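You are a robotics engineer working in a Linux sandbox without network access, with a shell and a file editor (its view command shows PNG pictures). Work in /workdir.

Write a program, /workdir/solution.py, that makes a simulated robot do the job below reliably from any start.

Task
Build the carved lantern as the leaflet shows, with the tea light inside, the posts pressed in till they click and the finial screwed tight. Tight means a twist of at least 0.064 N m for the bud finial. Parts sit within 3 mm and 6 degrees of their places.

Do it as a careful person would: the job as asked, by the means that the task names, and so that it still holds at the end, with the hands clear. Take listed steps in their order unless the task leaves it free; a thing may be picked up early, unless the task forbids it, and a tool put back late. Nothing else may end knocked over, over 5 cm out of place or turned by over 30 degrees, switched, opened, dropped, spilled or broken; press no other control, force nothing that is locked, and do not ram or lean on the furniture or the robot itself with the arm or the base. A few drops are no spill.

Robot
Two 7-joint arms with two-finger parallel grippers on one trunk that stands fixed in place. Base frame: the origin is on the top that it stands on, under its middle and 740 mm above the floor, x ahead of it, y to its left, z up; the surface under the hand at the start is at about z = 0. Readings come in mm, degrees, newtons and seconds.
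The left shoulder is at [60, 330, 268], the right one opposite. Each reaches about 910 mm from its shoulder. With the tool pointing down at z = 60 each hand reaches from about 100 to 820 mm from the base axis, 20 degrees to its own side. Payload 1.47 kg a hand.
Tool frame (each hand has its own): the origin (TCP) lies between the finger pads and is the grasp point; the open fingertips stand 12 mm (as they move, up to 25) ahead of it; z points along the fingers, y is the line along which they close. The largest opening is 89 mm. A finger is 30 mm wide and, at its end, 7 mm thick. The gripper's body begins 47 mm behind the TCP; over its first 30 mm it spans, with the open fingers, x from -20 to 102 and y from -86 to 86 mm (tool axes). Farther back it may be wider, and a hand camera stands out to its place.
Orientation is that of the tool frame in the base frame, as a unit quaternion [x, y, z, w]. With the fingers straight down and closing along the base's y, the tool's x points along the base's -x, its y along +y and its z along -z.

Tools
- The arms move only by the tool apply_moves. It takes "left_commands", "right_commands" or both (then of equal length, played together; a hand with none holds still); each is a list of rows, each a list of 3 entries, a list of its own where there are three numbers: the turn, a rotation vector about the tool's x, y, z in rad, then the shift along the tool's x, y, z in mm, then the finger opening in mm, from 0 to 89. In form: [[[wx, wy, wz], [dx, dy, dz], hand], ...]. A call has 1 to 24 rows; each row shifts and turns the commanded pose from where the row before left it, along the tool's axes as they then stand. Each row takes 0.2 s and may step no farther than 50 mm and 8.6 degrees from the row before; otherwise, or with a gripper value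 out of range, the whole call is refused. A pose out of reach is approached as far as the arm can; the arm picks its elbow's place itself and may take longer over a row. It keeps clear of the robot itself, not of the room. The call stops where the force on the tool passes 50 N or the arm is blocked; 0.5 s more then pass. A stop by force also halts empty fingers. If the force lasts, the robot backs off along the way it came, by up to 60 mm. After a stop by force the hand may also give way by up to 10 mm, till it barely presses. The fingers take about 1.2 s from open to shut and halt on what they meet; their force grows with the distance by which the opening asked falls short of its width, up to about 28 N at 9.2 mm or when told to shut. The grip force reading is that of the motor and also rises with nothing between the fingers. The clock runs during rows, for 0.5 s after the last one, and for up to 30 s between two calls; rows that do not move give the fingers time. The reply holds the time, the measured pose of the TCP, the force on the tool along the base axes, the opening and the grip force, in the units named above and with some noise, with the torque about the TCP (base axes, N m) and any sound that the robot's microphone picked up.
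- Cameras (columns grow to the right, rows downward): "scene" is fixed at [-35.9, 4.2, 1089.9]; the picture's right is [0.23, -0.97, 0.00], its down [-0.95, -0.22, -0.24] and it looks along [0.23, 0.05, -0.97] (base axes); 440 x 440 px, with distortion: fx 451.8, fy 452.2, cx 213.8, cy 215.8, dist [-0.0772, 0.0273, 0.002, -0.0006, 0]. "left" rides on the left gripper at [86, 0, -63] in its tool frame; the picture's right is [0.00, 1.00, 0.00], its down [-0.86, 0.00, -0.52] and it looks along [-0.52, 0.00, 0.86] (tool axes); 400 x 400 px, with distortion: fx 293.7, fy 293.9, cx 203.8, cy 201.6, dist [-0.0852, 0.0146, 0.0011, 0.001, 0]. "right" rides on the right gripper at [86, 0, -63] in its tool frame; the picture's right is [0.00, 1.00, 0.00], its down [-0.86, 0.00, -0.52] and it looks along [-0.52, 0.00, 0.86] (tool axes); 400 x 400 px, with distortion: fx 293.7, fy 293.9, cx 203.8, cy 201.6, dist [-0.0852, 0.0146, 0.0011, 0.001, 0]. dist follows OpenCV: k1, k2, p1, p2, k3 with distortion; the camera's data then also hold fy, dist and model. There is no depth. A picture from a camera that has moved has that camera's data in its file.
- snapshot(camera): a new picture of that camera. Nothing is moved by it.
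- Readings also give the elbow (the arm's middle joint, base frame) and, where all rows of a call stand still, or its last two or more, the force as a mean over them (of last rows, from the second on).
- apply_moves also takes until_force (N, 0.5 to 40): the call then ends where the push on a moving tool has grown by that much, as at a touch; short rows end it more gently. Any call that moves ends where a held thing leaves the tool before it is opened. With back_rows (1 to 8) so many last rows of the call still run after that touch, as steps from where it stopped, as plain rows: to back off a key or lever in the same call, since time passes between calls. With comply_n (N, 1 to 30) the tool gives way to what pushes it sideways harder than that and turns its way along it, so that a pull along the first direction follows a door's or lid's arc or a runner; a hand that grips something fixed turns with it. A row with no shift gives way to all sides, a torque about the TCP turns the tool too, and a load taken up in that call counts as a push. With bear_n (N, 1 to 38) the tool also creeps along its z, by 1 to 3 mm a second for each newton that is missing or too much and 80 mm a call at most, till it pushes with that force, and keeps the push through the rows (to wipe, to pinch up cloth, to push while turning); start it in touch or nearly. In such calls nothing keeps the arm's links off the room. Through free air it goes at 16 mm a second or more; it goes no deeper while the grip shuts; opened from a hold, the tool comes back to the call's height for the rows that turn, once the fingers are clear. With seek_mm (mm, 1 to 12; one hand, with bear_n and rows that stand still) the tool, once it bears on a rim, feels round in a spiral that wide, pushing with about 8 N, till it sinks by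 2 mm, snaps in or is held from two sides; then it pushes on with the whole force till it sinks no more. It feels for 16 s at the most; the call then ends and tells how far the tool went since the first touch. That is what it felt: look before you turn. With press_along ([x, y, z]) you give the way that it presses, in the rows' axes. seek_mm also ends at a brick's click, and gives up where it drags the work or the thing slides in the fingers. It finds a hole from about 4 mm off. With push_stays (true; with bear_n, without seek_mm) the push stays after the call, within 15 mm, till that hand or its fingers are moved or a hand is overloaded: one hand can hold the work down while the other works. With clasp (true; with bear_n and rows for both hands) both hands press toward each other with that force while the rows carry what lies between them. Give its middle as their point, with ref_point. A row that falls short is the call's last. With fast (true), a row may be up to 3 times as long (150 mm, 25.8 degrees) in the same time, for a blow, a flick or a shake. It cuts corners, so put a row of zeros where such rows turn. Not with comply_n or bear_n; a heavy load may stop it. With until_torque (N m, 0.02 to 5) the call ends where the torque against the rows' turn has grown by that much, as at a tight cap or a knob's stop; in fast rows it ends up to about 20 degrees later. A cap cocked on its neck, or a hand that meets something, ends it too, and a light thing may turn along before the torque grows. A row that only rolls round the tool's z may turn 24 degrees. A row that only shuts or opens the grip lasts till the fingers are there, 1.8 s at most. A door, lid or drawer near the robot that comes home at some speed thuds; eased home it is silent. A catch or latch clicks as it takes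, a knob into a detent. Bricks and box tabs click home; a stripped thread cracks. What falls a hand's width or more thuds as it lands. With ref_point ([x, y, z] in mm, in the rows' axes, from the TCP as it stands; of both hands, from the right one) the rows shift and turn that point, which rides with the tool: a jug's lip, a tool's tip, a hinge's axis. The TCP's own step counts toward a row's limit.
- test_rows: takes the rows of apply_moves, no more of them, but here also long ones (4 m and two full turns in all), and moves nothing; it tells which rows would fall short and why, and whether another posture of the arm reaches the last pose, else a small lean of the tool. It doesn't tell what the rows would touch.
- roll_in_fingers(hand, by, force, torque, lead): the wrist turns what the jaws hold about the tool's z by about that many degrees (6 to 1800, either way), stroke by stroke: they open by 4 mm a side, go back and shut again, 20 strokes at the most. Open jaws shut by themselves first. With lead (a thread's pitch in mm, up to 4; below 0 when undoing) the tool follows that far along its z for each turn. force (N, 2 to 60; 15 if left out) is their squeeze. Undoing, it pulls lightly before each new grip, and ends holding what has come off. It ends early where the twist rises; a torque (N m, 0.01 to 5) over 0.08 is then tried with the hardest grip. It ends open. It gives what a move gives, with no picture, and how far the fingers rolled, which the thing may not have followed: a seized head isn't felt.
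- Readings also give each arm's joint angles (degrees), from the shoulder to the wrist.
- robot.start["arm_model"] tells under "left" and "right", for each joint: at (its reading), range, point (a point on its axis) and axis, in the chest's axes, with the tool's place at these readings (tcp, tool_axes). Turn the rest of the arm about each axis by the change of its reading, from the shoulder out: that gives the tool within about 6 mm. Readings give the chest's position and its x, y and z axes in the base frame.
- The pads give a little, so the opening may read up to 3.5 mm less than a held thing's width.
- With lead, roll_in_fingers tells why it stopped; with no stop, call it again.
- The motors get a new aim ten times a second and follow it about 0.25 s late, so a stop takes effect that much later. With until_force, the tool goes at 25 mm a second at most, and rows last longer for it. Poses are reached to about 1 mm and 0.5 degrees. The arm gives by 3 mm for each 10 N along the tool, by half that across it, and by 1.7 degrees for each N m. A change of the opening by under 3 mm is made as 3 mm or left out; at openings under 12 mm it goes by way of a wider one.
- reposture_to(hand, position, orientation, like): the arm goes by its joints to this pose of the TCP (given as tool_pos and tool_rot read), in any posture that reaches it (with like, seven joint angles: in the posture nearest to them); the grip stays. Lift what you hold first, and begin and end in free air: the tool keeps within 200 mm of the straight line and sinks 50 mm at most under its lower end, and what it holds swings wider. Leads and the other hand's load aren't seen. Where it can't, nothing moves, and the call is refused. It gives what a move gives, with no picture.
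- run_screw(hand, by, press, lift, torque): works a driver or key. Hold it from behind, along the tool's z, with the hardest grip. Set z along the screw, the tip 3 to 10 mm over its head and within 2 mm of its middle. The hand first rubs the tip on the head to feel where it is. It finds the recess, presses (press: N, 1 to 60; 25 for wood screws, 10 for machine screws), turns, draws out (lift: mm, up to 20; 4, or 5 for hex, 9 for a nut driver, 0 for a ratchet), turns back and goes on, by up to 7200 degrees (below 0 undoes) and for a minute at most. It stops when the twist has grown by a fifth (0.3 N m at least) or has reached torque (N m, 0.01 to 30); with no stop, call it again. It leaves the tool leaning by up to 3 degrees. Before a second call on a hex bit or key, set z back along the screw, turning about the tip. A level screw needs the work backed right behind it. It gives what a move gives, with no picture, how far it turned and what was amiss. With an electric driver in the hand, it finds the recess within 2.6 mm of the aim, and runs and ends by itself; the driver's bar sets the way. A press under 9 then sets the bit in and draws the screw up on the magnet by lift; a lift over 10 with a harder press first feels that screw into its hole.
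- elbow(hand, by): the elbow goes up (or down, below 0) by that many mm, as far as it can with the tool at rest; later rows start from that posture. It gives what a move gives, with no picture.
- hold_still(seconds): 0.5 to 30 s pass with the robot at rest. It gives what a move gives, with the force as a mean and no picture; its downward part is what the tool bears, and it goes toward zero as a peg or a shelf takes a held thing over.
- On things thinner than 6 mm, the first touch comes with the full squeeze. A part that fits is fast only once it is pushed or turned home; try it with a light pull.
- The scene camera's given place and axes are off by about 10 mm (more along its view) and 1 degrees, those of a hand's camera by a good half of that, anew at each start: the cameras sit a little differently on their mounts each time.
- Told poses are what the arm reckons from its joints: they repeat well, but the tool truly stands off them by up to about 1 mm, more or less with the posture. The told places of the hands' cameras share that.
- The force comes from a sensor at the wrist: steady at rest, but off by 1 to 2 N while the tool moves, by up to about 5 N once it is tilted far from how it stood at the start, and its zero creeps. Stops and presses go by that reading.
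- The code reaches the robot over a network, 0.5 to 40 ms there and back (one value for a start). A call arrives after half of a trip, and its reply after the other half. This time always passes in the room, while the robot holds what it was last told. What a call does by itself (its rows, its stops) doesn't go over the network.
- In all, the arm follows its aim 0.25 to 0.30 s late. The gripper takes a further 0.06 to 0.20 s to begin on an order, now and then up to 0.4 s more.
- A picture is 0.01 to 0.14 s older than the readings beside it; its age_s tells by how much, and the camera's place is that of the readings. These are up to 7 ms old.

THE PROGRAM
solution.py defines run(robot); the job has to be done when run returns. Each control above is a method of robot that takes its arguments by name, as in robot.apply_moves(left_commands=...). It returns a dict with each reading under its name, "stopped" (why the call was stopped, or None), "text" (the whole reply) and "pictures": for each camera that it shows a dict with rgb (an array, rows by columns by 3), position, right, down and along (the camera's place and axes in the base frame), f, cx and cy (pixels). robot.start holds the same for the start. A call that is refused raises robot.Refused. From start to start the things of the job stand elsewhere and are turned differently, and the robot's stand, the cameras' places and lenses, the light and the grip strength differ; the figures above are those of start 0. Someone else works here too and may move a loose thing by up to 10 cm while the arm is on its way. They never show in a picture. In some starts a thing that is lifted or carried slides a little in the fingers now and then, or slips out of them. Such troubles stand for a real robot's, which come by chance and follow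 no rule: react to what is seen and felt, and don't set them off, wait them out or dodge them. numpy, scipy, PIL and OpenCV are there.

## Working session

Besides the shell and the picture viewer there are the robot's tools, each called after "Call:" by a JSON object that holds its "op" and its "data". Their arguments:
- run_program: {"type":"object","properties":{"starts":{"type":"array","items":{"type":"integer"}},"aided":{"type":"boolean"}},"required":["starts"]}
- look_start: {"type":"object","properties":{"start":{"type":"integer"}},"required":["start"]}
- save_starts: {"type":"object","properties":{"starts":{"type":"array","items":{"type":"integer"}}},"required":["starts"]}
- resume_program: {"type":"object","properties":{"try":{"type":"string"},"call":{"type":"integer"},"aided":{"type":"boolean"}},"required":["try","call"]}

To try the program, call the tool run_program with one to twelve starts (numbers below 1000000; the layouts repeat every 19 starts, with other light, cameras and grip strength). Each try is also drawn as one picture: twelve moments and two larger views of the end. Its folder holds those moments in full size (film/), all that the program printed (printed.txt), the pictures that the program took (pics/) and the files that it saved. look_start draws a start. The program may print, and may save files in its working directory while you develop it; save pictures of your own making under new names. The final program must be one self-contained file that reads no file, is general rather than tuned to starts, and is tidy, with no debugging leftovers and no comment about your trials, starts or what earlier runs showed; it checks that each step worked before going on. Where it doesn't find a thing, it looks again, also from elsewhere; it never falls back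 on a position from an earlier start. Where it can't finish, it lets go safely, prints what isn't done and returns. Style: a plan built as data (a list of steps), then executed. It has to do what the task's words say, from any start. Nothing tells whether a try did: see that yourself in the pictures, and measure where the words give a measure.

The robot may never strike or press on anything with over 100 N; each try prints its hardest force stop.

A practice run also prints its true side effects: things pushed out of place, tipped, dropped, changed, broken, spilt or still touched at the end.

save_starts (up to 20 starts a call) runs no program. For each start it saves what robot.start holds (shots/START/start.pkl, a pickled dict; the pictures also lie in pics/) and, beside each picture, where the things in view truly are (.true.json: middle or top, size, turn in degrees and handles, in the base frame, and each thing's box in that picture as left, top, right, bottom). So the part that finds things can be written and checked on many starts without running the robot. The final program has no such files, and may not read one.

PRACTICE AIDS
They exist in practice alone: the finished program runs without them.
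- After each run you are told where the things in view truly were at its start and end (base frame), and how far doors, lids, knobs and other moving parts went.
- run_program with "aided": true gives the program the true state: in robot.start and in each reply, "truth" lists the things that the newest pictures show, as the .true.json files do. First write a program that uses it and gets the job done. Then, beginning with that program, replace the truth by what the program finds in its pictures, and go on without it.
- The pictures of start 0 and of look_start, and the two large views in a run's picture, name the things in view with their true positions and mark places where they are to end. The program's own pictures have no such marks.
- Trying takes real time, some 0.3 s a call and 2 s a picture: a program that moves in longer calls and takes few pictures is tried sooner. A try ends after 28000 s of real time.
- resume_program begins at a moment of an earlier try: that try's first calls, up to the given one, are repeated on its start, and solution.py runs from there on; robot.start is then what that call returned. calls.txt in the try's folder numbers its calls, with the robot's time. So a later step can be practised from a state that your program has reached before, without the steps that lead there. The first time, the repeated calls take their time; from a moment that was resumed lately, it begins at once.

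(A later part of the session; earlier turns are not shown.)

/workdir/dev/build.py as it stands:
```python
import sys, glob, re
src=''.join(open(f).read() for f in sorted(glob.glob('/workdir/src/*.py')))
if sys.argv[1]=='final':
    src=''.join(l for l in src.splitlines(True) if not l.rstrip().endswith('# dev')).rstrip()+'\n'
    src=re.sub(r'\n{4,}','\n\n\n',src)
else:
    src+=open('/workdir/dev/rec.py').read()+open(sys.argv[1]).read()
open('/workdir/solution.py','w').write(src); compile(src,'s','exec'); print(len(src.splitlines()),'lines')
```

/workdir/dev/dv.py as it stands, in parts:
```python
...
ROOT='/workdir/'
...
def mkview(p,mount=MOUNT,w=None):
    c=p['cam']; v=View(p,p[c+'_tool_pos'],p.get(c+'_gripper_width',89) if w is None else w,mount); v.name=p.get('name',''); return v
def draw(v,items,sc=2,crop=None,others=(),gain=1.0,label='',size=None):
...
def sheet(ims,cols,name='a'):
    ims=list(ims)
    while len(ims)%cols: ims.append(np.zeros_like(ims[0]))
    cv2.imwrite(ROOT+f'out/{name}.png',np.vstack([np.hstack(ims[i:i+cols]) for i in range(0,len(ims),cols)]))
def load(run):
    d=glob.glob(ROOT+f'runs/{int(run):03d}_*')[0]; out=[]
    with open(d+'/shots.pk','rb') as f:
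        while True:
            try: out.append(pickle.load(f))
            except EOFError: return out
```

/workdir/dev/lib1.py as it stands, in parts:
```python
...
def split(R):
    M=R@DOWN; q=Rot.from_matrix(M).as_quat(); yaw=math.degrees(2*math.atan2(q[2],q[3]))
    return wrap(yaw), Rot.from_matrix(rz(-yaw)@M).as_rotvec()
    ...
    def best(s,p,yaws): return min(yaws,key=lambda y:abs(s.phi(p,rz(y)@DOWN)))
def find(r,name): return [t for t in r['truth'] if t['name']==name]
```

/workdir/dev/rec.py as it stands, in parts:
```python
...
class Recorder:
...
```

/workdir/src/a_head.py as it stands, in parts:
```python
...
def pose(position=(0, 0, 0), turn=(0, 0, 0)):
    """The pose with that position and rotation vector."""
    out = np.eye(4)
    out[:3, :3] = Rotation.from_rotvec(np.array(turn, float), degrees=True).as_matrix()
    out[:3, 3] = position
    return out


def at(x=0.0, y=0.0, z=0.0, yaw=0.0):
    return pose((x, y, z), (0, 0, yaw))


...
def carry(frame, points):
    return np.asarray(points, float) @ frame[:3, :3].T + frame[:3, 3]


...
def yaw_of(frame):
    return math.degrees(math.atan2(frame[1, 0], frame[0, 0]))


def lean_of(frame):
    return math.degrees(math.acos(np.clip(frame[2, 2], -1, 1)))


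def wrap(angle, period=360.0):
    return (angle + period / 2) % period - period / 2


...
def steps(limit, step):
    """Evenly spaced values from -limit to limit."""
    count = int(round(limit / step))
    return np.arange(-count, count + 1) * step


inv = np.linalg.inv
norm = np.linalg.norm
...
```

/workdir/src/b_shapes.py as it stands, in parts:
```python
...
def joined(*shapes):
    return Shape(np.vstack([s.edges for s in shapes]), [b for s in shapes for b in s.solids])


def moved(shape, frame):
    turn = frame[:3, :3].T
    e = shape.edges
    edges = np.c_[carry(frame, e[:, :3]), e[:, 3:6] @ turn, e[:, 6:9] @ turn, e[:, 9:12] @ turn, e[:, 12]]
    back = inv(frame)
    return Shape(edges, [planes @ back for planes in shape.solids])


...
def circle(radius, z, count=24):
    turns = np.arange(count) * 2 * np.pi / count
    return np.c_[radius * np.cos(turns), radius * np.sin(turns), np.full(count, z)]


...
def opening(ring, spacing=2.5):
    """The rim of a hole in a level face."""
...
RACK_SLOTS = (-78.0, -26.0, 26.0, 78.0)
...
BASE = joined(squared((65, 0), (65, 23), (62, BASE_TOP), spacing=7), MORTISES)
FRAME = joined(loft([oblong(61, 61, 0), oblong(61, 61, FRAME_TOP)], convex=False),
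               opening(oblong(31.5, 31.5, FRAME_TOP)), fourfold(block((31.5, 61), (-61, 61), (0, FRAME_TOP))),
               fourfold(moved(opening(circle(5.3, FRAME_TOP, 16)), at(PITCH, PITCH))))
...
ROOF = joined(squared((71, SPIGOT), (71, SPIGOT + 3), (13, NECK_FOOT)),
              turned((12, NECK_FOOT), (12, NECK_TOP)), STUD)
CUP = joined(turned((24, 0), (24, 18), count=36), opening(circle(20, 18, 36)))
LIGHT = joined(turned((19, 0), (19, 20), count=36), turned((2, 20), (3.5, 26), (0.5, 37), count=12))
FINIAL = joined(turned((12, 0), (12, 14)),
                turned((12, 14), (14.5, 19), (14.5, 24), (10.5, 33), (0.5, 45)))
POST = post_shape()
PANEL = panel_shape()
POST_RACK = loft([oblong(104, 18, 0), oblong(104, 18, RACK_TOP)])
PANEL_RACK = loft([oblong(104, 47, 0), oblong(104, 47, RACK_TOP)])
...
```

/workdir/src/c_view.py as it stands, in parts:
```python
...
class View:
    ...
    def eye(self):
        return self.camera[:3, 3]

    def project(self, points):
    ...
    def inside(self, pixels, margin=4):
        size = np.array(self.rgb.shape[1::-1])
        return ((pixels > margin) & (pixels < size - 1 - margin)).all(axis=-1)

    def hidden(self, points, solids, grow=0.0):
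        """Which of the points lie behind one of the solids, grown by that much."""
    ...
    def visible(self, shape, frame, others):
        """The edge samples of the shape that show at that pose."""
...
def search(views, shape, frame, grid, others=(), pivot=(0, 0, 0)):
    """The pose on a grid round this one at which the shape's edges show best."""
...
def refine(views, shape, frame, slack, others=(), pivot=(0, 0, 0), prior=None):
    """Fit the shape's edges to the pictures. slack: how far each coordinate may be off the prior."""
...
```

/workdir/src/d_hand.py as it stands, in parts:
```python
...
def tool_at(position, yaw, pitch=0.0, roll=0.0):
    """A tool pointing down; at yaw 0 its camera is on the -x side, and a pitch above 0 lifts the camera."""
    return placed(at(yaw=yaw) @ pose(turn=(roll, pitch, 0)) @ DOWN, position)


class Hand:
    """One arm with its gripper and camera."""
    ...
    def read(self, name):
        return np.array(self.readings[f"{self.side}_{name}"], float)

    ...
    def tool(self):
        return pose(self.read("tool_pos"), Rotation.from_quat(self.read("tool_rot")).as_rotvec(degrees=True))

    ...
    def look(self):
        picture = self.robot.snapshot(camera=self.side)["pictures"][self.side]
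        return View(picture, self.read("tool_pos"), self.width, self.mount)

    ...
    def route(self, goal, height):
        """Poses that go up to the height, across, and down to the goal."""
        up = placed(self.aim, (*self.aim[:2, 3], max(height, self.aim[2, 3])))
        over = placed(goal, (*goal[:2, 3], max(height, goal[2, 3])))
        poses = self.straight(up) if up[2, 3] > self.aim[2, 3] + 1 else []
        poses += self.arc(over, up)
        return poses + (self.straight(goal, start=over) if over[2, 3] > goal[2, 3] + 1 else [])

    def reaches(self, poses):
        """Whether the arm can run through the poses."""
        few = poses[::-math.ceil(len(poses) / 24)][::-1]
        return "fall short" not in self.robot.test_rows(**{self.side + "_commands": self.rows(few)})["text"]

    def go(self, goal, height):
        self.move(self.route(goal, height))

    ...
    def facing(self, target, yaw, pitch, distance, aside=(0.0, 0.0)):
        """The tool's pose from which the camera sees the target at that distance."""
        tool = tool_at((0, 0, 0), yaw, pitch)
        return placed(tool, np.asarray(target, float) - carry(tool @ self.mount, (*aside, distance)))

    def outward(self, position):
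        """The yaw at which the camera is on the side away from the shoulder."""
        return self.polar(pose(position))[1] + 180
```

```bash
cd /workdir; head -22 runs/009_start1/printed.txt | cut -c1-220; grep -n "test" runs/009_start1/log.txt | cut -c1-260 | grep -v "every row"
```

```text
calib right True [  0.24   0.17 -11.67   0.24  -0.2   -0.  ] [242.24  17.14   0.     0.     0.    30.75] 0.2670642555816412
calib right True [ -0.04   3.75 -13.67  -0.08   0.23   0.23] [247.01  17.95   0.     0.     0.    30.46] 0.5709706010797517
calib right True [  3.96   3.26 -14.4   -0.04   0.47   0.33] [246.84  23.22   0.     0.     0.    30.42] 0.7650555415175065
calib right True [  4.4    2.51 -14.29  -0.14   0.45   0.21] [246.69  23.51   0.     0.     0.    30.54] 0.8182051443204963
calib right True [  4.28   3.69 -14.29   0.01   0.55  -0.01] [247.29  23.49   0.     0.     0.    30.76] 1.1466357056830843
calib right True [  4.14   3.3  -14.2   -0.05   0.55   0.02] [247.13  23.42   0.     0.     0.    30.71] 1.1899518043928712
calib right True [  3.99   3.27 -14.09  -0.04   0.59   0.05] [247.17  23.47   0.     0.     0.    30.7 ] 1.145628204199366
calib right True [  3.48   3.59 -14.13   0.03   0.68  -0.  ] [247.11  23.5    0.     0.     0.    30.79] 1.1350289357270118
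calib left True [-0.37  0.12 -6.28  0.12  0.08 -0.  ] [242.67  32.47   0.     0.     0.    30.25] 0.11761778112098328
calib left True [-0.07  3.67 -6.84 -0.17 -0.1  -0.68] [246.8   31.98   0.     0.     0.    30.99] 0.5428378304866678
calib left True [-8.82  1.75 -7.48 -0.3  -0.19 -0.66] [247.13  22.79   0.     0.     0.    30.98] 0.6861127656409396
calib left True [-8.5   2.07 -7.41 -0.25 -0.22 -0.57] [247.21  23.05   0.     0.     0.    30.9 ] 0.7122961026994363
calib left True [-8.65  2.07 -7.29 -0.23 -0.24 -0.51] [247.28  22.8    0.     0.     0.    30.82] 0.7015797313629653
calib left True [-8.71  2.21 -7.46 -0.21 -0.21 -0.47] [247.22  22.9    0.     0.     0.    30.8 ] 0.9399167023144781
calib left True [-8.67  2.12 -7.5  -0.24 -0.21 -0.46] [247.16  22.95   0.     0.     0.    30.79] 1.1625920937010539
calib left True [-8.36  2.21 -7.51 -0.22 -0.25 -0.42] [247.07  22.95   0.     0.     0.    30.73] 1.5174787529138536
see [-1.67 -0.18 18.   -0.01 -0.15 -0.09] 0.76 held [  -1.22    0.34 -106.69    0.17    0.1     0.06] base [246.88  23.17 -59.12] 0.94
(0, 0) before [-0.16 -0.59 18.3 ] after [-0.19 -0.46  9.6 ] touch False F [-0.41 -0.1  -0.6 ] T [ 0.02 -0.06  0.  ]
see [-0.05 -0.08 18.28 -0.02  0.01 -0.1 ] 0.75 held [  -1.16    0.41 -106.92    0.18    0.25    0.15] base [247.1   23.42 -58.92] 0.93
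(-2, 0) before [-2.19 -0.32 18.78] after [-1.81  0.49 14.78] touch True F [ 0.12 -0.19 -0.1 ] T [ 0.04 -0.09 -0.01]
(-1.5, 0) before [-1.88  0.18 18.48] after [-1.38  0.23 14.08] touch True F [-0.03  0.14 -0.2 ] T [ 0.   -0.11 -0.01]
(-1, 0) before [-0.78 -0.14 18.58] after [-0.63  0.11 13.48] touch True F [ 0.1   0.17 -0.3 ] T [ 0.09 -0.07  0.  ]
```

```bash
cd /workdir
cat > dev/x2.py <<'E'
def run(robot):
    robot=Recorder(robot); rd=dict(robot.start); L=Hand(robot,rd,'left'); R=Hand(robot,rd,'right'); robot.hands={'left':L,'right':R}
    order=[L,R] if L.tool[1,3]+R.tool[1,3]<0 else [R,L]
    def park(h):
        p=(250,560*h.sign,330); h.go(tool_at(p,h.outward(p)),330)
    park(order[1])
    for h in order:
        spots=[(200,10,50),(400,90,0),(400,360,0),(260,520,0)]
        for x,y,tw in (spots if h is order[0] else spots[::-1]):
            p=(x,y*h.sign,0); T=h.facing(p,h.outward(p)+tw*h.sign,31,470)
            if h.reaches(h.route(T,330)): h.go(T,330); h.look()
            else: print('skip',h.side,x,y)
        if h is order[0]: park(h)
E
python3 dev/build.py dev/x2.py
```

```text
659 lines
```

Call:
{"op": "run_program", "data": {"starts": [0,16,22], "aided": true}}

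```text
start 0: the program ran to its end; ended at 23 s after 26 calls; force stops 0; side effects: none; picture: runs/010_start0/film.png
truly, at the start (base frame, mm): lantern base middle [181.0, 128.0, 13.0], turned -74.0 degrees; brass candle cup middle [329.0, 161.0, 9.0], turned 103.0 degrees; battery tea light middle [365.0, 75.0, 19.0], turned 83.0 degrees; pierced panel middle [181.0, -40.0, 57.0], turned -90.0 degrees; pierced panel middle [233.0, -40.0, 57.0], turned -90.0 degrees; pierced panel middle [285.0, -40.0, 57.0], turned -90.0 degrees; pierced panel middle [337.0, -40.0, 57.0], turned -90.0 degrees; top frame middle [302.0, -229.0, 7.0], turned 38.0 degrees; lantern roof middle [222.0, 464.0, 39.0], turned -112.0 degrees; grooved post middle [181.0, 260.0, 74.0], turned -90.0 degrees; grooved post middle [233.0, 260.0, 74.0], turned -90.0 degrees; grooved post middle [285.0, 260.0, 74.0], turned -90.0 degrees; grooved post middle [337.0, 260.0, 74.0], turned -90.0 degrees; bud finial middle [364.0, 318.0, 15.0], turned 167.0 degrees; carved lantern leaflet middle [531.0, 106.0, 133.0], turned -89.0 degrees; round petal middle [369.0, 588.0, 10.0], turned 89.0 degrees
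truly, at the end (base frame, mm): lantern base middle [181.0, 128.0, 13.0], turned -74.0 degrees; brass candle cup middle [329.0, 161.0, 9.0], turned 103.0 degrees; battery tea light middle [365.0, 75.0, 19.0], turned 83.0 degrees; pierced panel middle [181.0, -40.0, 57.0], turned -90.0 degrees; pierced panel middle [233.0, -40.0, 57.0], turned -90.0 degrees; pierced panel middle [285.0, -40.0, 57.0], turned -90.0 degrees; pierced panel middle [337.0, -40.0, 57.0], turned -90.0 degrees; top frame middle [302.0, -229.0, 7.0], turned 38.0 degrees; lantern roof middle [222.0, 464.0, 39.0], turned -112.0 degrees; grooved post middle [181.0, 260.0, 74.0], turned -90.0 degrees; grooved post middle [233.0, 260.0, 74.0], turned -90.0 degrees; grooved post middle [285.0, 260.0, 74.0], turned -90.0 degrees; grooved post middle [337.0, 260.0, 74.0], turned -90.0 degrees; bud finial middle [364.0, 318.0, 15.0], turned 167.0 degrees; right leg middle [215.0, -588.0, 10.0], turned -90.0 degrees; left leg middle [214.0, -678.0, 10.0], turned -90.0 degrees

start 16: the program ran to its end; ended at 23 s after 26 calls; force stops 0; side effects: none; picture: runs/010_start16/film.png
truly, at the start (base frame, mm): lantern base middle [265.0, -226.0, 13.0], turned -107.0 degrees; brass candle cup middle [435.0, -220.0, 9.0], turned 153.0 degrees; battery tea light middle [170.0, -60.0, 19.0], turned 132.0 degrees; pierced panel middle [281.0, -390.0, 57.0], turned -90.0 degrees; pierced panel middle [333.0, -390.0, 57.0], turned -90.0 degrees; pierced panel middle [385.0, -390.0, 57.0], turned -90.0 degrees; pierced panel middle [437.0, -390.0, 57.0], turned -90.0 degrees; top frame middle [138.0, -488.0, 7.0], turned -137.0 degrees; lantern roof middle [346.0, 72.0, 39.0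], turned -99.0 degrees; grooved post middle [281.0, -90.0, 74.0], turned -90.0 degrees; grooved post middle [333.0, -90.0, 74.0], turned -90.0 degrees; grooved post middle [385.0, -90.0, 74.0], turned -90.0 degrees; grooved post middle [437.0, -90.0, 74.0], turned -90.0 degrees; bud finial middle [487.0, 99.0, 15.0], turned -167.0 degrees; round petal middle [469.0, 238.0, 10.0], turned 89.0 degrees; round petal middle [404.0, 238.0, 10.0], turned -89.0 degrees
truly, at the end (base frame, mm): lantern base middle [265.0, -226.0, 13.0], turned -107.0 degrees; brass candle cup middle [435.0, -220.0, 9.0], turned 153.0 degrees; battery tea light middle [170.0, -60.0, 19.0], turned 132.0 degrees; pierced panel middle [281.0, -390.0, 57.0], turned -90.0 degrees; pierced panel middle [333.0, -390.0, 57.0], turned -90.0 degrees; pierced panel middle [385.0, -390.0, 57.0], turned -90.0 degrees; pierced panel middle [437.0, -390.0, 57.0], turned -90.0 degrees; top frame middle [138.0, -488.0, 7.0], turned -137.0 degrees; lantern roof middle [346.0, 72.0, 39.0], turned -99.0 degrees; grooved post middle [281.0, -90.0, 74.0], turned -90.0 degrees; grooved post middle [333.0, -90.0, 74.0], turned -90.0 degrees; grooved post middle [385.0, -90.0, 74.0], turned -90.0 degrees; grooved post middle [437.0, -90.0, 74.0], turned -90.0 degrees; bud finial middle [487.0, 99.0, 15.0], turned -167.0 degrees; carved leaf middle [479.0, 665.0, 8.0], turned -90.0 degrees; carved leaf middle [479.0, 435.0, 8.0], turned -90.0 degrees

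start 22: the program ran to its end; ended at 26 s after 27 calls; force stops 0; side effects: none; picture: runs/010_start22/film.png
truly, at the start (base frame, mm): lantern base middle [277.0, 125.0, 13.0], turned -109.0 degrees; brass candle cup middle [422.0, 120.0, 9.0], turned -28.0 degrees; battery tea light middle [494.0, 148.0, 19.0], turned 104.0 degrees; pierced panel middle [281.0, -40.0, 57.0], turned -90.0 degrees; pierced panel middle [333.0, -40.0, 57.0], turned -90.0 degrees; pierced panel middle [385.0, -40.0, 57.0], turned -90.0 degrees; pierced panel middle [437.0, -40.0, 57.0], turned -90.0 degrees; top frame middle [429.0, -179.0, 7.0], turned 19.0 degrees; lantern roof middle [296.0, 413.0, 39.0], turned -118.0 degrees; grooved post middle [281.0, 260.0, 74.0], turned -90.0 degrees; grooved post middle [333.0, 260.0, 74.0], turned -90.0 degrees; grooved post middle [385.0, 260.0, 74.0], turned -90.0 degrees; grooved post middle [437.0, 260.0, 74.0], turned -90.0 degrees; bud finial middle [442.0, 479.0, 15.0], turned -77.0 degrees; carved lantern leaflet middle [633.0, 120.0, 133.0], turned -90.0 degrees; round petal middle [339.0, 588.0, 10.0], turned -81.0 degrees
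truly, at the end (base frame, mm): lantern base middle [277.0, 125.0, 13.0], turned -109.0 degrees; brass candle cup middle [422.0, 120.0, 9.0], turned -28.0 degrees; battery tea light middle [494.0, 148.0, 19.0], turned 104.0 degrees; pierced panel middle [281.0, -40.0, 57.0], turned -90.0 degrees; pierced panel middle [333.0, -40.0, 57.0], turned -90.0 degrees; pierced panel middle [385.0, -40.0, 57.0], turned -90.0 degrees; pierced panel middle [437.0, -40.0, 57.0], turned -90.0 degrees; top frame middle [429.0, -179.0, 7.0], turned 19.0 degrees; lantern roof middle [296.0, 413.0, 39.0], turned -118.0 degrees; grooved post middle [281.0, 260.0, 74.0], turned -90.0 degrees; grooved post middle [333.0, 260.0, 74.0], turned -90.0 degrees; grooved post middle [385.0, 260.0, 74.0], turned -90.0 degrees; grooved post middle [437.0, 260.0, 74.0], turned -90.0 degrees; bud finial middle [442.0, 479.0, 15.0], turned -77.0 degrees; right leg middle [314.0, -588.0, 10.0], turned -90.0 degrees; crocodile head middle [184.0, -617.0, 12.0], turned -90.0 degrees
```

```bash
cd /workdir; python3 - <<'E'
s=open('dev/dv.py').read()
s=s.replace('''def load(run):
    d=glob.glob(ROOT+f'runs/{int(run):03d}_*')[0]; out=[]''','''def load(run,start='*'):
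    d=glob.glob(ROOT+f'runs/{int(run):03d}_start{start}')[0]; out=[]''')
open('dev/dv.py','w').write(s)
E
cat > dev/m3.py <<'E'
from dv import *
run,start=sys.argv[1:3]; P=load(run,start)
idx=[int(a) for a in sys.argv[4:]] or range(len(P)); sc=float(sys.argv[3])
sheet([draw(mkview(P[i]),[],sc,label=f"#{i} {P[i]['cam']} {P[i]['name']}") for i in idx],int(1650/(400*sc)))
E
cd dev; python3 m3.py 10 16 1; cat ../runs/010_start*/printed.txt; cut -c1-170 ../runs/010_start16/log.txt | grep apply
```

```text
1 t3.8 apply r [ 249.4 -560.1  329.7] y129.4 [-0.05  0.1 ] F[-0.3, 0.0, 0.0] T[0.0, -0.05, 0.0] w88.7 g0.0 J7 8.6 el534  
3 t8.8 apply l [160.3  22.5 371.3] y163.9 [ 0.16 31.18] F[-0.5, 0.4, 0.4] T[-0.03, -0.02, -0.02] w88.7 g0.1 J7 31.1 el420  
6 t10.7 apply l [367.2 112.8 371.8] y144.7 [ 0.13 30.97] F[-0.5, 0.3, 0.4] T[-0.02, -0.04, 0.0] w88.7 g0.0 J7 -12.4 el511  
9 t12.7 apply l [359.9 356.6 371.8] y-175.2 [ 0.36 31.09] F[-0.7, 0.4, 0.4] T[-0.04, -0.06, -0.04] w88.7 g0.2 J7 -2.7 el455  
12 t14.3 apply l [230.9 491.6 372.7] y-136.6 [ 0.05 31.2 ] F[-1.0, 0.6, 0.5] T[-0.07, -0.09, -0.09] w88.7 g0.2 J7 9.6 el387  
14 t15.7 apply l [250.7 560.1 331.4] y-129.7 [-0.2  -0.16] F[0.2, 0.5, 0.0] T[-0.07, 0.04, -0.01] w88.7 g0.0 J7 8.3 el535  
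16 t17.0 apply r [ 231.1 -491.7  371.8] y136.2 [ 0.3  31.01] F[-0.6, -0.1, 0.5] T[0.02, -0.03, 0.03] w88.7 g0.0 J7 9.4 el388  
19 t18.6 apply r [ 359.3 -355.5  371.9] y175.0 [ 0.15 31.11] F[-0.4, 0.2, 0.2] T[-0.05, -0.02, 0.0] w88.7 g0.2 J7 -2.4 el455  
22 t20.6 apply r [ 365.9 -113.2  372.1] y-144.7 [-0.03 30.91] F[0.2, -0.5, 0.2] T[0.03, 0.04, 0.05] w88.7 g0.1 J7 -12.2 el510  
25 t22.5 apply r [160.  -22.1 371.5] y-163.6 [ 0.03 31.19] F[-0.1, -0.3, 0.2] T[0.0, 0.03, 0.04] w88.7 g0.1 J7 31.4 el421  
```

View /workdir/out/a.png

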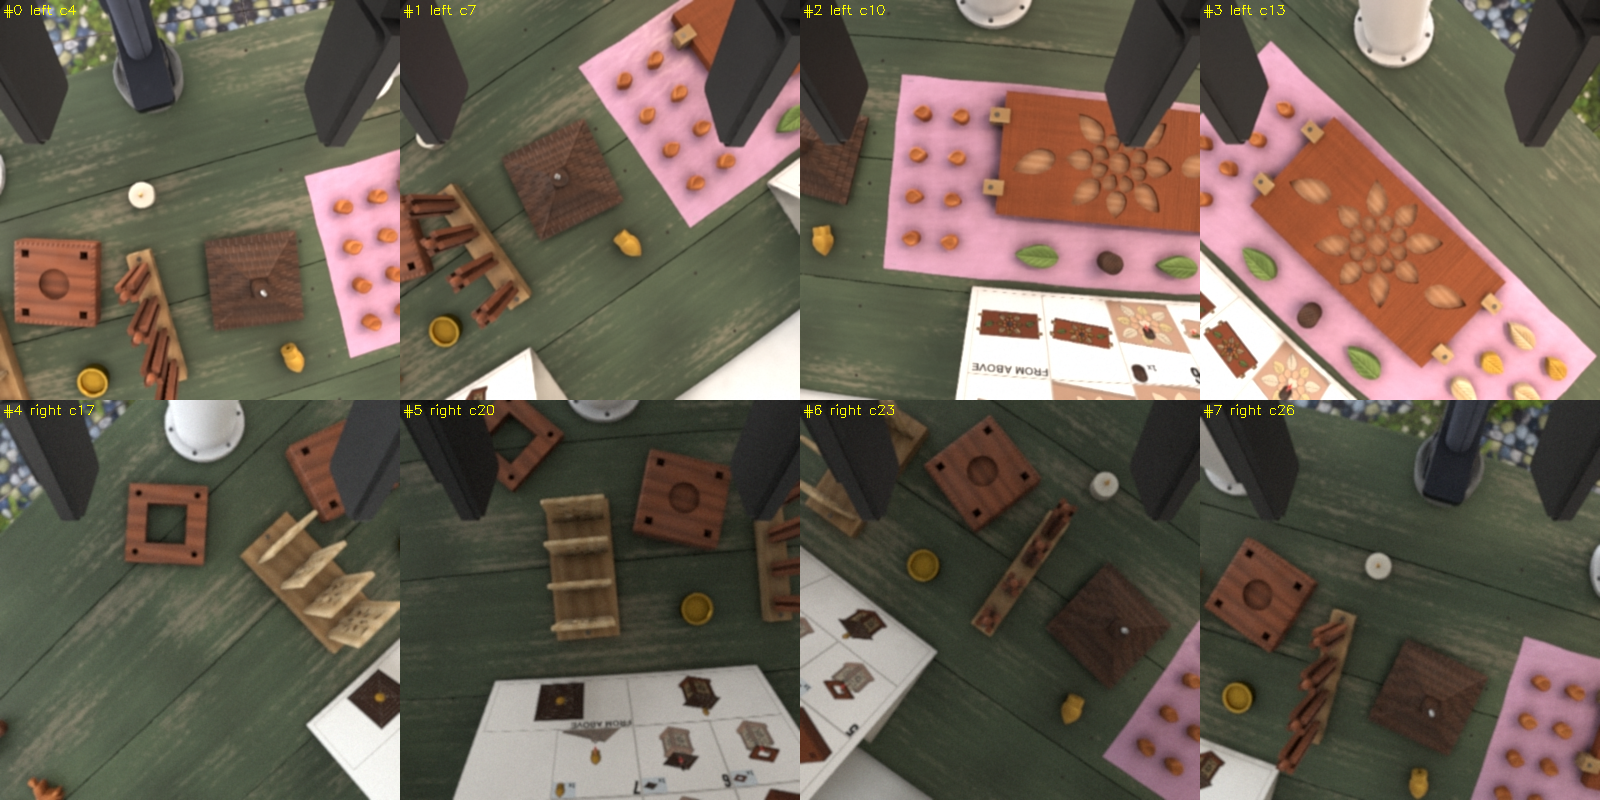

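```bash
cd /workdir/dev; cat > c1.py <<'E'
from dv import *
spec={'lantern base':((40,0,26),),'top frame':((46,0,14),),'lantern roof':((40,0,30),),'brass candle cup':((0,0,10),),'battery tea light':((0,0,20),),'bud finial':((0,0,25),),'round petal':((0,0,18),),'pierced panel':((0,-26,22),)}
for st in (0,16,22):
    P=load(10,st)
    for cam in ('left','right'):
        V=[(mkview(p),p) for p in P if p['cam']==cam]
        L=[np.log(cv2.GaussianBlur(v.rgb,(0,0),1)+6) for v,_ in V]
        C=[np.stack([l[...,0]-l[...,1],l[...,2]-l[...,1],l[...,1]],-1) for l in L]
        allc=np.concatenate([c[:260].reshape(-1,3) for c in C]); H,xe,ye=np.histogram2d(allc[:,0],allc[:,1],50,[[-1,1],[-1,1]]); i,j=np.unravel_index(cv2.GaussianBlur(H,(0,0),1).argmax(),H.shape)
        t=np.array([xe[i]+.02,ye[j]+.02]); print(st,cam,'table',t,'median',np.median(allc,0))
        res={}
        for (v,p),c in zip(V,C):
            tb=np.median(c[...,2][norm(c[...,:2]-t,axis=2)<.08])
            for th in p['truth']:
                if th['name'] in spec:
                    m=th.get('middle') or th.get('top'); T=at(m[0],m[1],0,th.get('turn',th.get('yaw',0)) if 1 else 0)
                    q=v.project(carry(T,spec[th['name']]))[0]
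                    if v.inside(q,15) and not v.hidden(carry(T,spec[th['name']]),v.fingers,5)[0]:
                        x,y=q.astype(int); w=c[y-7:y+8,x-7:x+8].reshape(-1,3)-np.r_[t,tb]; k=np.argsort(-norm(w,axis=1))[:80]
                        res.setdefault(th['name'],[]).append(np.median(w[k],0))
        print('    '+'; '.join(f"{k.split()[-1]} {np.median(r,0)}" for k,r in res.items()))
print(P[0]['truth'][0])
E
python3 c1.py
```

```text
0 left table [-0.02 -0.22] median [ 0.05 -0.22  4.5 ]Traceback (most recent call last):
  File "/workdir/dev/c1.py", line 16, in <module>
    m=th.get('middle') or th.get('top'); T=at(m[0],m[1],0,th.get('turn',th.get('yaw',0)) if 1 else 0)
                                              ~^^^
TypeError: 'NoneType' object is not subscriptable
```

```bash
cd /workdir/dev; python3 -c "
from dv import *
P=load(10,0); print(P[0]['truth'][0])"; sed -i "s/m=th.get('middle') or th.get('top'); T=at(m\[0\],m\[1\],0,th.get('turn',th.get('yaw',0)) if 1 else 0)/m=th['centre'] if 'centre' in th else [th[k] for k in th if 'mid' in k or 'cent' in k][0]; T=at(m[0],m[1],0,[th[k] for k in th if 'yaw' in k or 'turn' in k][0])/" c1.py; python3 c1.py
```

```text
{'name': 'lantern base', 'centre': [181.0, 128.0, 13.0], 'size': [130.0, 130.0, 26.0], 'yaw': -74.0, 'tilt': 0, 'foot_top_z': [0.0, 26.0]}
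0 left table [-0.02 -0.22] median [ 0.05 -0.22  4.5 ]
    roof [ 0.3   0.07 -0.36]; light [0.11 0.11 0.91]; finial [ 0.35 -0.61  0.48]; base [ 0.52 -0.07 -0.55]; cup [ 0.34 -1.    0.01]; panel [ 0.24 -0.1   0.34]; frame [ 0.51 -0.07  0.13]
0 right table [-0.02 -0.22] median [ 0.03 -0.22  4.31]
    base [ 0.55 -0.1  -0.17]; cup [ 0.37 -0.99  0.1 ]; light [0.13 0.1  0.9 ]; panel [ 0.29 -0.12  0.26]; frame [ 0.53 -0.07 -0.02]; finial [ 0.59 -0.13 -0.68]
16 left table [-0.06 -0.26] median [ 0.04 -0.23  4.71]
    base [ 0.58 -0.05 -0.51]; cup [ 0.33 -0.88 -0.15]; light [0.1  0.15 0.83]; roof [ 0.33  0.1  -0.35]; finial [ 0.36 -0.58  0.52]; petal [ 0.59 -0.24  0.25]
16 right table [-0.1  -0.22] median [-0.04 -0.21  4.35]
    panel [ 0.31 -0.11  0.32]; frame [ 0.55 -0.05 -0.09]; base [ 0.57 -0.07 -0.01]; cup [ 0.38 -0.96  0.12]; roof [ 0.37  0.04 -0.46]; finial [ 0.4  -0.6   0.36]; light [0.13 0.13 0.81]
22 left table [-0.02 -0.26] median [ 0.03 -0.26  4.56]
    roof [ 0.31  0.1  -0.28]; finial [ 0.35 -0.62  0.56]; cup [ 0.35 -0.91  0.2 ]; light [0.12 0.12 0.82]; base [ 0.56 -0.09  0.  ]; panel [ 0.25 -0.08  0.55]; frame [ 0.52 -0.04  0.1 ]
22 right table [-0.1  -0.22] median [-0.06 -0.23  4.48]
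    base [ 0.59 -0.11 -0.01]; cup [ 0.39 -0.95  0.15]; panel [ 0.32 -0.14  0.29]; frame [ 0.55 -0.08  0.03]; light [0.15 0.11 0.77]
{'name': 'lantern base', 'centre': [277.0, 125.0, 13.0], 'size': [130.0, 130.0, 26.0], 'yaw': -109.0, 'tilt': 0, 'foot_top_z': [0.0, 26.0]}
```

```bash
cd /workdir; cat > src/e_find.py <<'E'


# ---------------------------------------------------------------- finding things on the table

# Colours as log(red / green), log(blue / green) and log(green), each less that of the table.
REDWOOD, DARK_WOOD, PALE_WOOD = (0.55, -0.07, 0.0), (0.34, 0.07, -0.35), (0.29, -0.12, 0.3)
BRASS, GILT, WAX = (0.36, -0.92, 0.1), (0.37, -0.6, 0.4), (0.12, 0.12, 0.85)
COLOUR_SPREAD = (0.1, 0.16, 0.45)
TABLE_CHROMA = (-0.05, -0.23)

CELL = 3.0
CELLS = np.stack(np.meshgrid(np.arange(30, 720, CELL), steps(690, CELL), indexing="ij"), axis=-1)


class Thing:
    """Something on the table. pose is None while its place is unknown."""

    def __init__(self, name, shape, colour=None, symmetry=90, rests=(np.eye(4),)):
        self.name, self.shape, self.colour = name, shape, colour
        self.symmetry = symmetry        # the turn about its axis after which it looks the same; 0 if round
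        self.rests = rests              # the ways in which it can lie on the table
        self.pose = None
        self.seat = None                # its pose on the base, once it is part of the lantern


def overhead(view, z):
    """The colours that the view shows at level z over the table's cells, and which cells it shows."""
    points = np.dstack([CELLS, np.full(CELLS.shape[:2], z)])
    pixels = view.project(points).astype(np.float32)
    seen = view.inside(pixels)
    seen[seen] = ~view.hidden(points[seen], view.fingers, 2)
    red, green, blue = np.log(cv2.remap(cv2.blur(view.rgb, (2, 2)), pixels, None, cv2.INTER_LINEAR) + 6).T
    colours = np.stack([red - green, blue - green, green]).T
    table = np.r_[TABLE_CHROMA, 0]
    for radius in (0.17, 0.12, 0.08, 0.08):
        bare = seen & (norm(colours[..., :2] - table[:2], axis=2) < radius)
        table = np.median(colours[bare], axis=0) if bare.any() else table
    return colours - table, seen


def stencil(shape):
    """A filter that responds to a patch with the shape's outline."""
    outline = shape.edges[:, 1::-1] / CELL
    half = int(np.abs(outline).max()) + 6
    inner = np.zeros((2 * half + 1,) * 2, np.uint8)
    cv2.fillConvexPoly(inner, cv2.convexHull(np.rint(16 * (outline + half)).astype(np.int32)), 1, shift=4)
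    ring = cv2.dilate(inner, np.ones((9, 9))) - cv2.dilate(inner, np.ones((3, 3)))
    return (inner / inner.sum() - 0.7 * ring / ring.sum()).astype(np.float32)


def patches(view, thing, rest, allowed):
    """Poses at which a patch has the thing's colour and outline, each with its likeness."""
    shape = moved(thing.shape, rest)
    colours, seen = overhead(view, min(22.0, 0.8 * shape.edges[:, 2].max()))
    likeness = seen * np.exp(-0.5 * (((colours - thing.colour) / COLOUR_SPREAD) ** 2).sum(axis=2))
    if likeness.max() < 0.5:
        return
    period = thing.symmetry if lean_of(rest) < 1 else 360
    yaws = np.arange(0, max(1, min(period, 180)), 10)
    responses = np.stack([cv2.filter2D(likeness, -1, stencil(moved(shape, at(yaw=yaw)))) for yaw in yaws])
    best = responses.max(axis=0) * allowed
    for _ in range(3):
        cell = np.unravel_index(best.argmax(), best.shape)
        if best[cell] < 0.17:
            return
        for yaw in np.arange(yaws[responses[:, cell[0], cell[1]].argmax()], max(period, 1), 180):
            yield at(*CELLS[cell], 0, yaw), best[cell]
        best = best * (norm(CELLS - CELLS[cell], axis=2) > 45)


def settle(views, shape, spot, others, reach, turn):
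    """Fit a shape that stands level near the spot; it may be off by reach and by turn."""
    grid = (steps(reach, max(1.5, reach / 7)),) * 2 + (0, 0, 0, steps(turn, max(2, turn / 5)))
    spot = search(views, shape, spot, grid, others)
    return refine(views, shape, spot, (4, 4, 0, 0, 0, 4 if turn else 0), others)


def find(views, thing, others, allowed=True):
    """The pose at which the thing shows best in one of the views, or None."""
    found = []
    for view, rest in itertools.product(views, thing.rests):
        shape = moved(thing.shape, rest)
        for spot, likeness in patches(view, thing, rest, allowed):
            fit = settle([view], shape, spot, others, 12, 10 if thing.symmetry or lean_of(rest) else 0)
            outline = view.visible(shape, fit.pose, ())
            whole = view.inside(view.project(carry(fit.pose, shape.edges[:, :3]))).mean()
            found.append((fit.score * whole * min(1.0, 0.5 + likeness), fit.pose @ rest, fit.score, likeness, whole, fit.count, len(outline)))
    return sorted(found, key=lambda f: -f[0])
E
git init -q . 2>/dev/null; mv src/e_calib.py src/f_calib.py
cat > dev/t2.py <<'E'
from dv import *
def rack(r,part,z): return joined(r,*[moved(part,at(s,0,z)) for s in RACK_SLOTS])
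LY=pose((22.5,0,14.5),(0,-90,0))
TH={'lantern base':Thing('base',joined(BASE,opening(circle(24.5,26,36))),REDWOOD),'top frame':Thing('frame',FRAME,REDWOOD),'lantern roof':Thing('roof',ROOF,DARK_WOOD),'brass candle cup':Thing('cup',CUP,BRASS,0),'battery tea light':Thing('light',LIGHT,WAX,0),
'bud finial':Thing('finial',FINIAL,GILT,0,(LY,)),'grooved post':Thing('pr',rack(POST_RACK,POST,6),PALE_WOOD,180),'pierced panel':Thing('nr',rack(PANEL_RACK,PANEL,4),PALE_WOOD,180)}
for st in sys.argv[2:]:
    P=load(sys.argv[1],st)[:8]; V=[mkview(p) for p in P]
    tr={}
    for p in P:
        for t in p['truth']: tr.setdefault(t['name'],{})[tuple(t['centre'])]=t
    for n,th in TH.items():
        c=np.mean([t['centre'] for t in tr[n].values()],0); t0=time.time()
        F=find_(V,th,()); ok=[f for f in F if norm(f[1][:2,3]-c[:2])<45]; bad=[f for f in F if norm(f[1][:2,3]-c[:2])>=45]
        print(st,th.name,f'{time.time()-t0:.1f}s','ok',[f'{f[0]:.2f}({f[2]:.2f},{f[3]:.2f})' for f in ok[:3]],ok and (ok[0][1][:2,3]-c[:2]).round(),ok and round(wrap(yaw_of(ok[0][1]@inv(th.rests[0]))-list(tr[n].values())[0]['yaw'],th.symmetry or 360)),'bad',[f'{f[0]:.2f}({f[2]:.2f},{f[3]:.2f})' for f in bad[:2]])
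E
sed -i 's/^def find(r,name)/find_=find\ndef tfind(r,name)/' dev/dv.py; cd dev; python3 t2.py 10 0 16 22
```

```text
Traceback (most recent call last):
  File "/workdir/dev/t2.py", line 13, in <module>
    F=find_(V,th,()); ok=[f for f in F if norm(f[1][:2,3]-c[:2])<45]; bad=[f for f in F if norm(f[1][:2,3]-c[:2])>=45]
      ^^^^^
NameError: name 'find_' is not defined. Did you mean: 'find'?
```

```bash
cd /workdir/dev; grep -n "def find" dv.py; tail -3 dv.py; sed -i 's/find_(/find(/' t2.py; sed -i '/^def find(r,name)/d;/^find_=find/d;/^def tfind/d' dv.py; python3 t2.py 10 0 16 22
```

```text
        while True:
            try: out.append(pickle.load(f))
            except EOFError: return out
0 base 1.9s ok ['0.96(0.96,0.74)', '0.96(0.96,0.77)', '0.96(0.96,0.68)'] [ 8. -9.] 0 bad ['0.43(0.43,0.50)', '0.39(0.39,0.51)']
0 frame 2.1s ok ['0.99(0.99,0.59)', '0.96(0.99,0.59)', '0.82(0.82,0.58)'] [  6. -10.] -1 bad ['0.40(0.40,0.74)', '0.37(0.37,0.70)']
0 roof 1.4s ok ['0.90(0.90,0.80)', '0.87(0.87,0.69)', '0.48(0.53,0.42)'] [12.  2.] 0 bad ['0.45(0.46,0.48)', '0.32(0.35,0.43)']
0 cup 0.3s ok ['0.96(0.96,0.55)', '0.94(0.94,0.56)', '0.90(0.93,0.47)'] [  8. -11.] -103 bad []
0 light 0.5s ok ['0.98(0.98,0.81)', '0.97(0.97,0.79)', '0.94(0.96,0.81)'] [-4. -2.] -83 bad ['0.33(0.33,0.59)', '0.31(0.31,0.57)']
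0 finial 1.5s ok ['0.84(0.84,0.59)', '0.78(0.78,0.67)', '0.55(0.55,0.59)'] [-12.  -1.] -1 bad ['0.51(0.53,0.46)', '0.48(0.49,0.46)']
0 pr 3.1s ok ['0.71(0.83,0.35)', '0.67(0.84,0.43)', '0.65(0.84,0.46)'] [10. -5.] 90 bad ['0.54(0.70,0.28)', '0.43(0.43,0.55)']
0 nr 2.1s ok ['0.89(0.89,0.68)', '0.84(0.84,0.55)', '0.83(0.83,0.68)'] [ 7. -9.] 90 bad ['0.72(0.75,0.46)', '0.64(0.66,0.48)']
16 base 1.9s ok ['0.88(0.88,0.78)', '0.75(0.75,0.63)', '0.73(0.73,0.83)'] [-10.  11.] 0 bad ['0.52(0.52,0.55)', '0.28(0.33,0.35)']
16 frame 2.1s ok ['0.83(0.83,0.63)', '0.40(0.50,0.30)'] [ 4. 14.] 1 bad ['0.41(0.41,0.64)', '0.37(0.37,0.79)']
16 roof 1.4s ok ['0.72(0.72,0.84)', '0.64(0.64,0.81)', '0.57(0.57,0.83)'] [ 5. -9.] 0 bad ['0.38(0.46,0.32)', '0.35(0.47,0.29)']
16 cup 0.3s ok ['0.95(0.95,0.57)', '0.88(0.91,0.51)', '0.86(0.86,0.54)'] [ -1. -13.] -153 bad []
16 light 0.5s ok ['0.73(0.73,0.86)', '0.59(0.59,0.82)'] [-9. 10.] -132 bad ['0.35(0.40,0.38)', '0.31(0.31,0.50)']
16 finial 1.6s ok ['0.70(0.70,0.74)', '0.66(0.66,0.66)', '0.63(0.63,0.74)'] [-17. -15.] 0 bad ['0.51(0.68,0.25)', '0.51(0.65,0.29)']
16 pr 3.6s ok ['0.64(0.68,0.46)', '0.55(0.71,0.37)', '0.55(0.69,0.30)'] [ -1. -10.] 89 bad ['0.49(0.62,0.28)', '0.45(0.61,0.25)']
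16 nr 1.9s ok ['0.60(0.60,0.61)', '0.57(0.57,0.65)'] [ 5. 12.] 90 bad ['0.50(0.52,0.45)', '0.46(0.46,0.50)']
22 base 1.4s ok ['0.96(0.96,0.85)', '0.95(0.95,0.83)', '0.93(0.93,0.83)'] [-6.  5.] 0 bad ['0.40(0.40,0.52)', '0.38(0.38,0.55)']
22 frame 1.6s ok ['1.00(1.00,0.61)', '0.96(0.96,0.65)', '0.95(0.95,0.52)'] [-6.  1.] 0 bad ['0.44(0.44,0.85)', '0.39(0.39,0.83)']
22 roof 1.1s ok ['0.88(0.88,0.83)', '0.84(0.84,0.80)', '0.43(0.46,0.43)'] [-4.  1.] 0 bad ['0.41(0.44,0.43)', '0.32(0.34,0.43)']
22 cup 0.3s ok ['1.00(1.00,0.61)', '0.97(0.97,0.57)', '0.96(0.96,0.57)'] [-2.  3.] 28 bad []
22 light 0.5s ok ['0.96(0.96,0.87)', '0.94(0.94,0.83)', '0.94(0.94,0.83)'] [-3.  3.] -104 bad ['0.42(0.42,0.55)', '0.34(0.34,0.66)']
22 finial 1.3s ok ['0.83(0.83,0.69)', '0.81(0.81,0.62)', '0.46(0.46,0.69)'] [  3. -23.] 3 bad ['0.40(0.57,0.20)', '0.39(0.58,0.18)']
22 pr 2.9s ok ['0.80(0.80,0.51)', '0.76(0.80,0.45)', '0.61(0.86,0.49)'] [-2.  3.] 90 bad ['0.50(0.61,0.32)', '0.50(0.59,0.35)']
22 nr 2.4s ok ['0.84(0.84,0.64)', '0.80(0.80,0.65)', '0.79(0.79,0.64)'] [-2.  2.] -90 bad ['0.67(0.68,0.49)', '0.66(0.66,0.49)']
```

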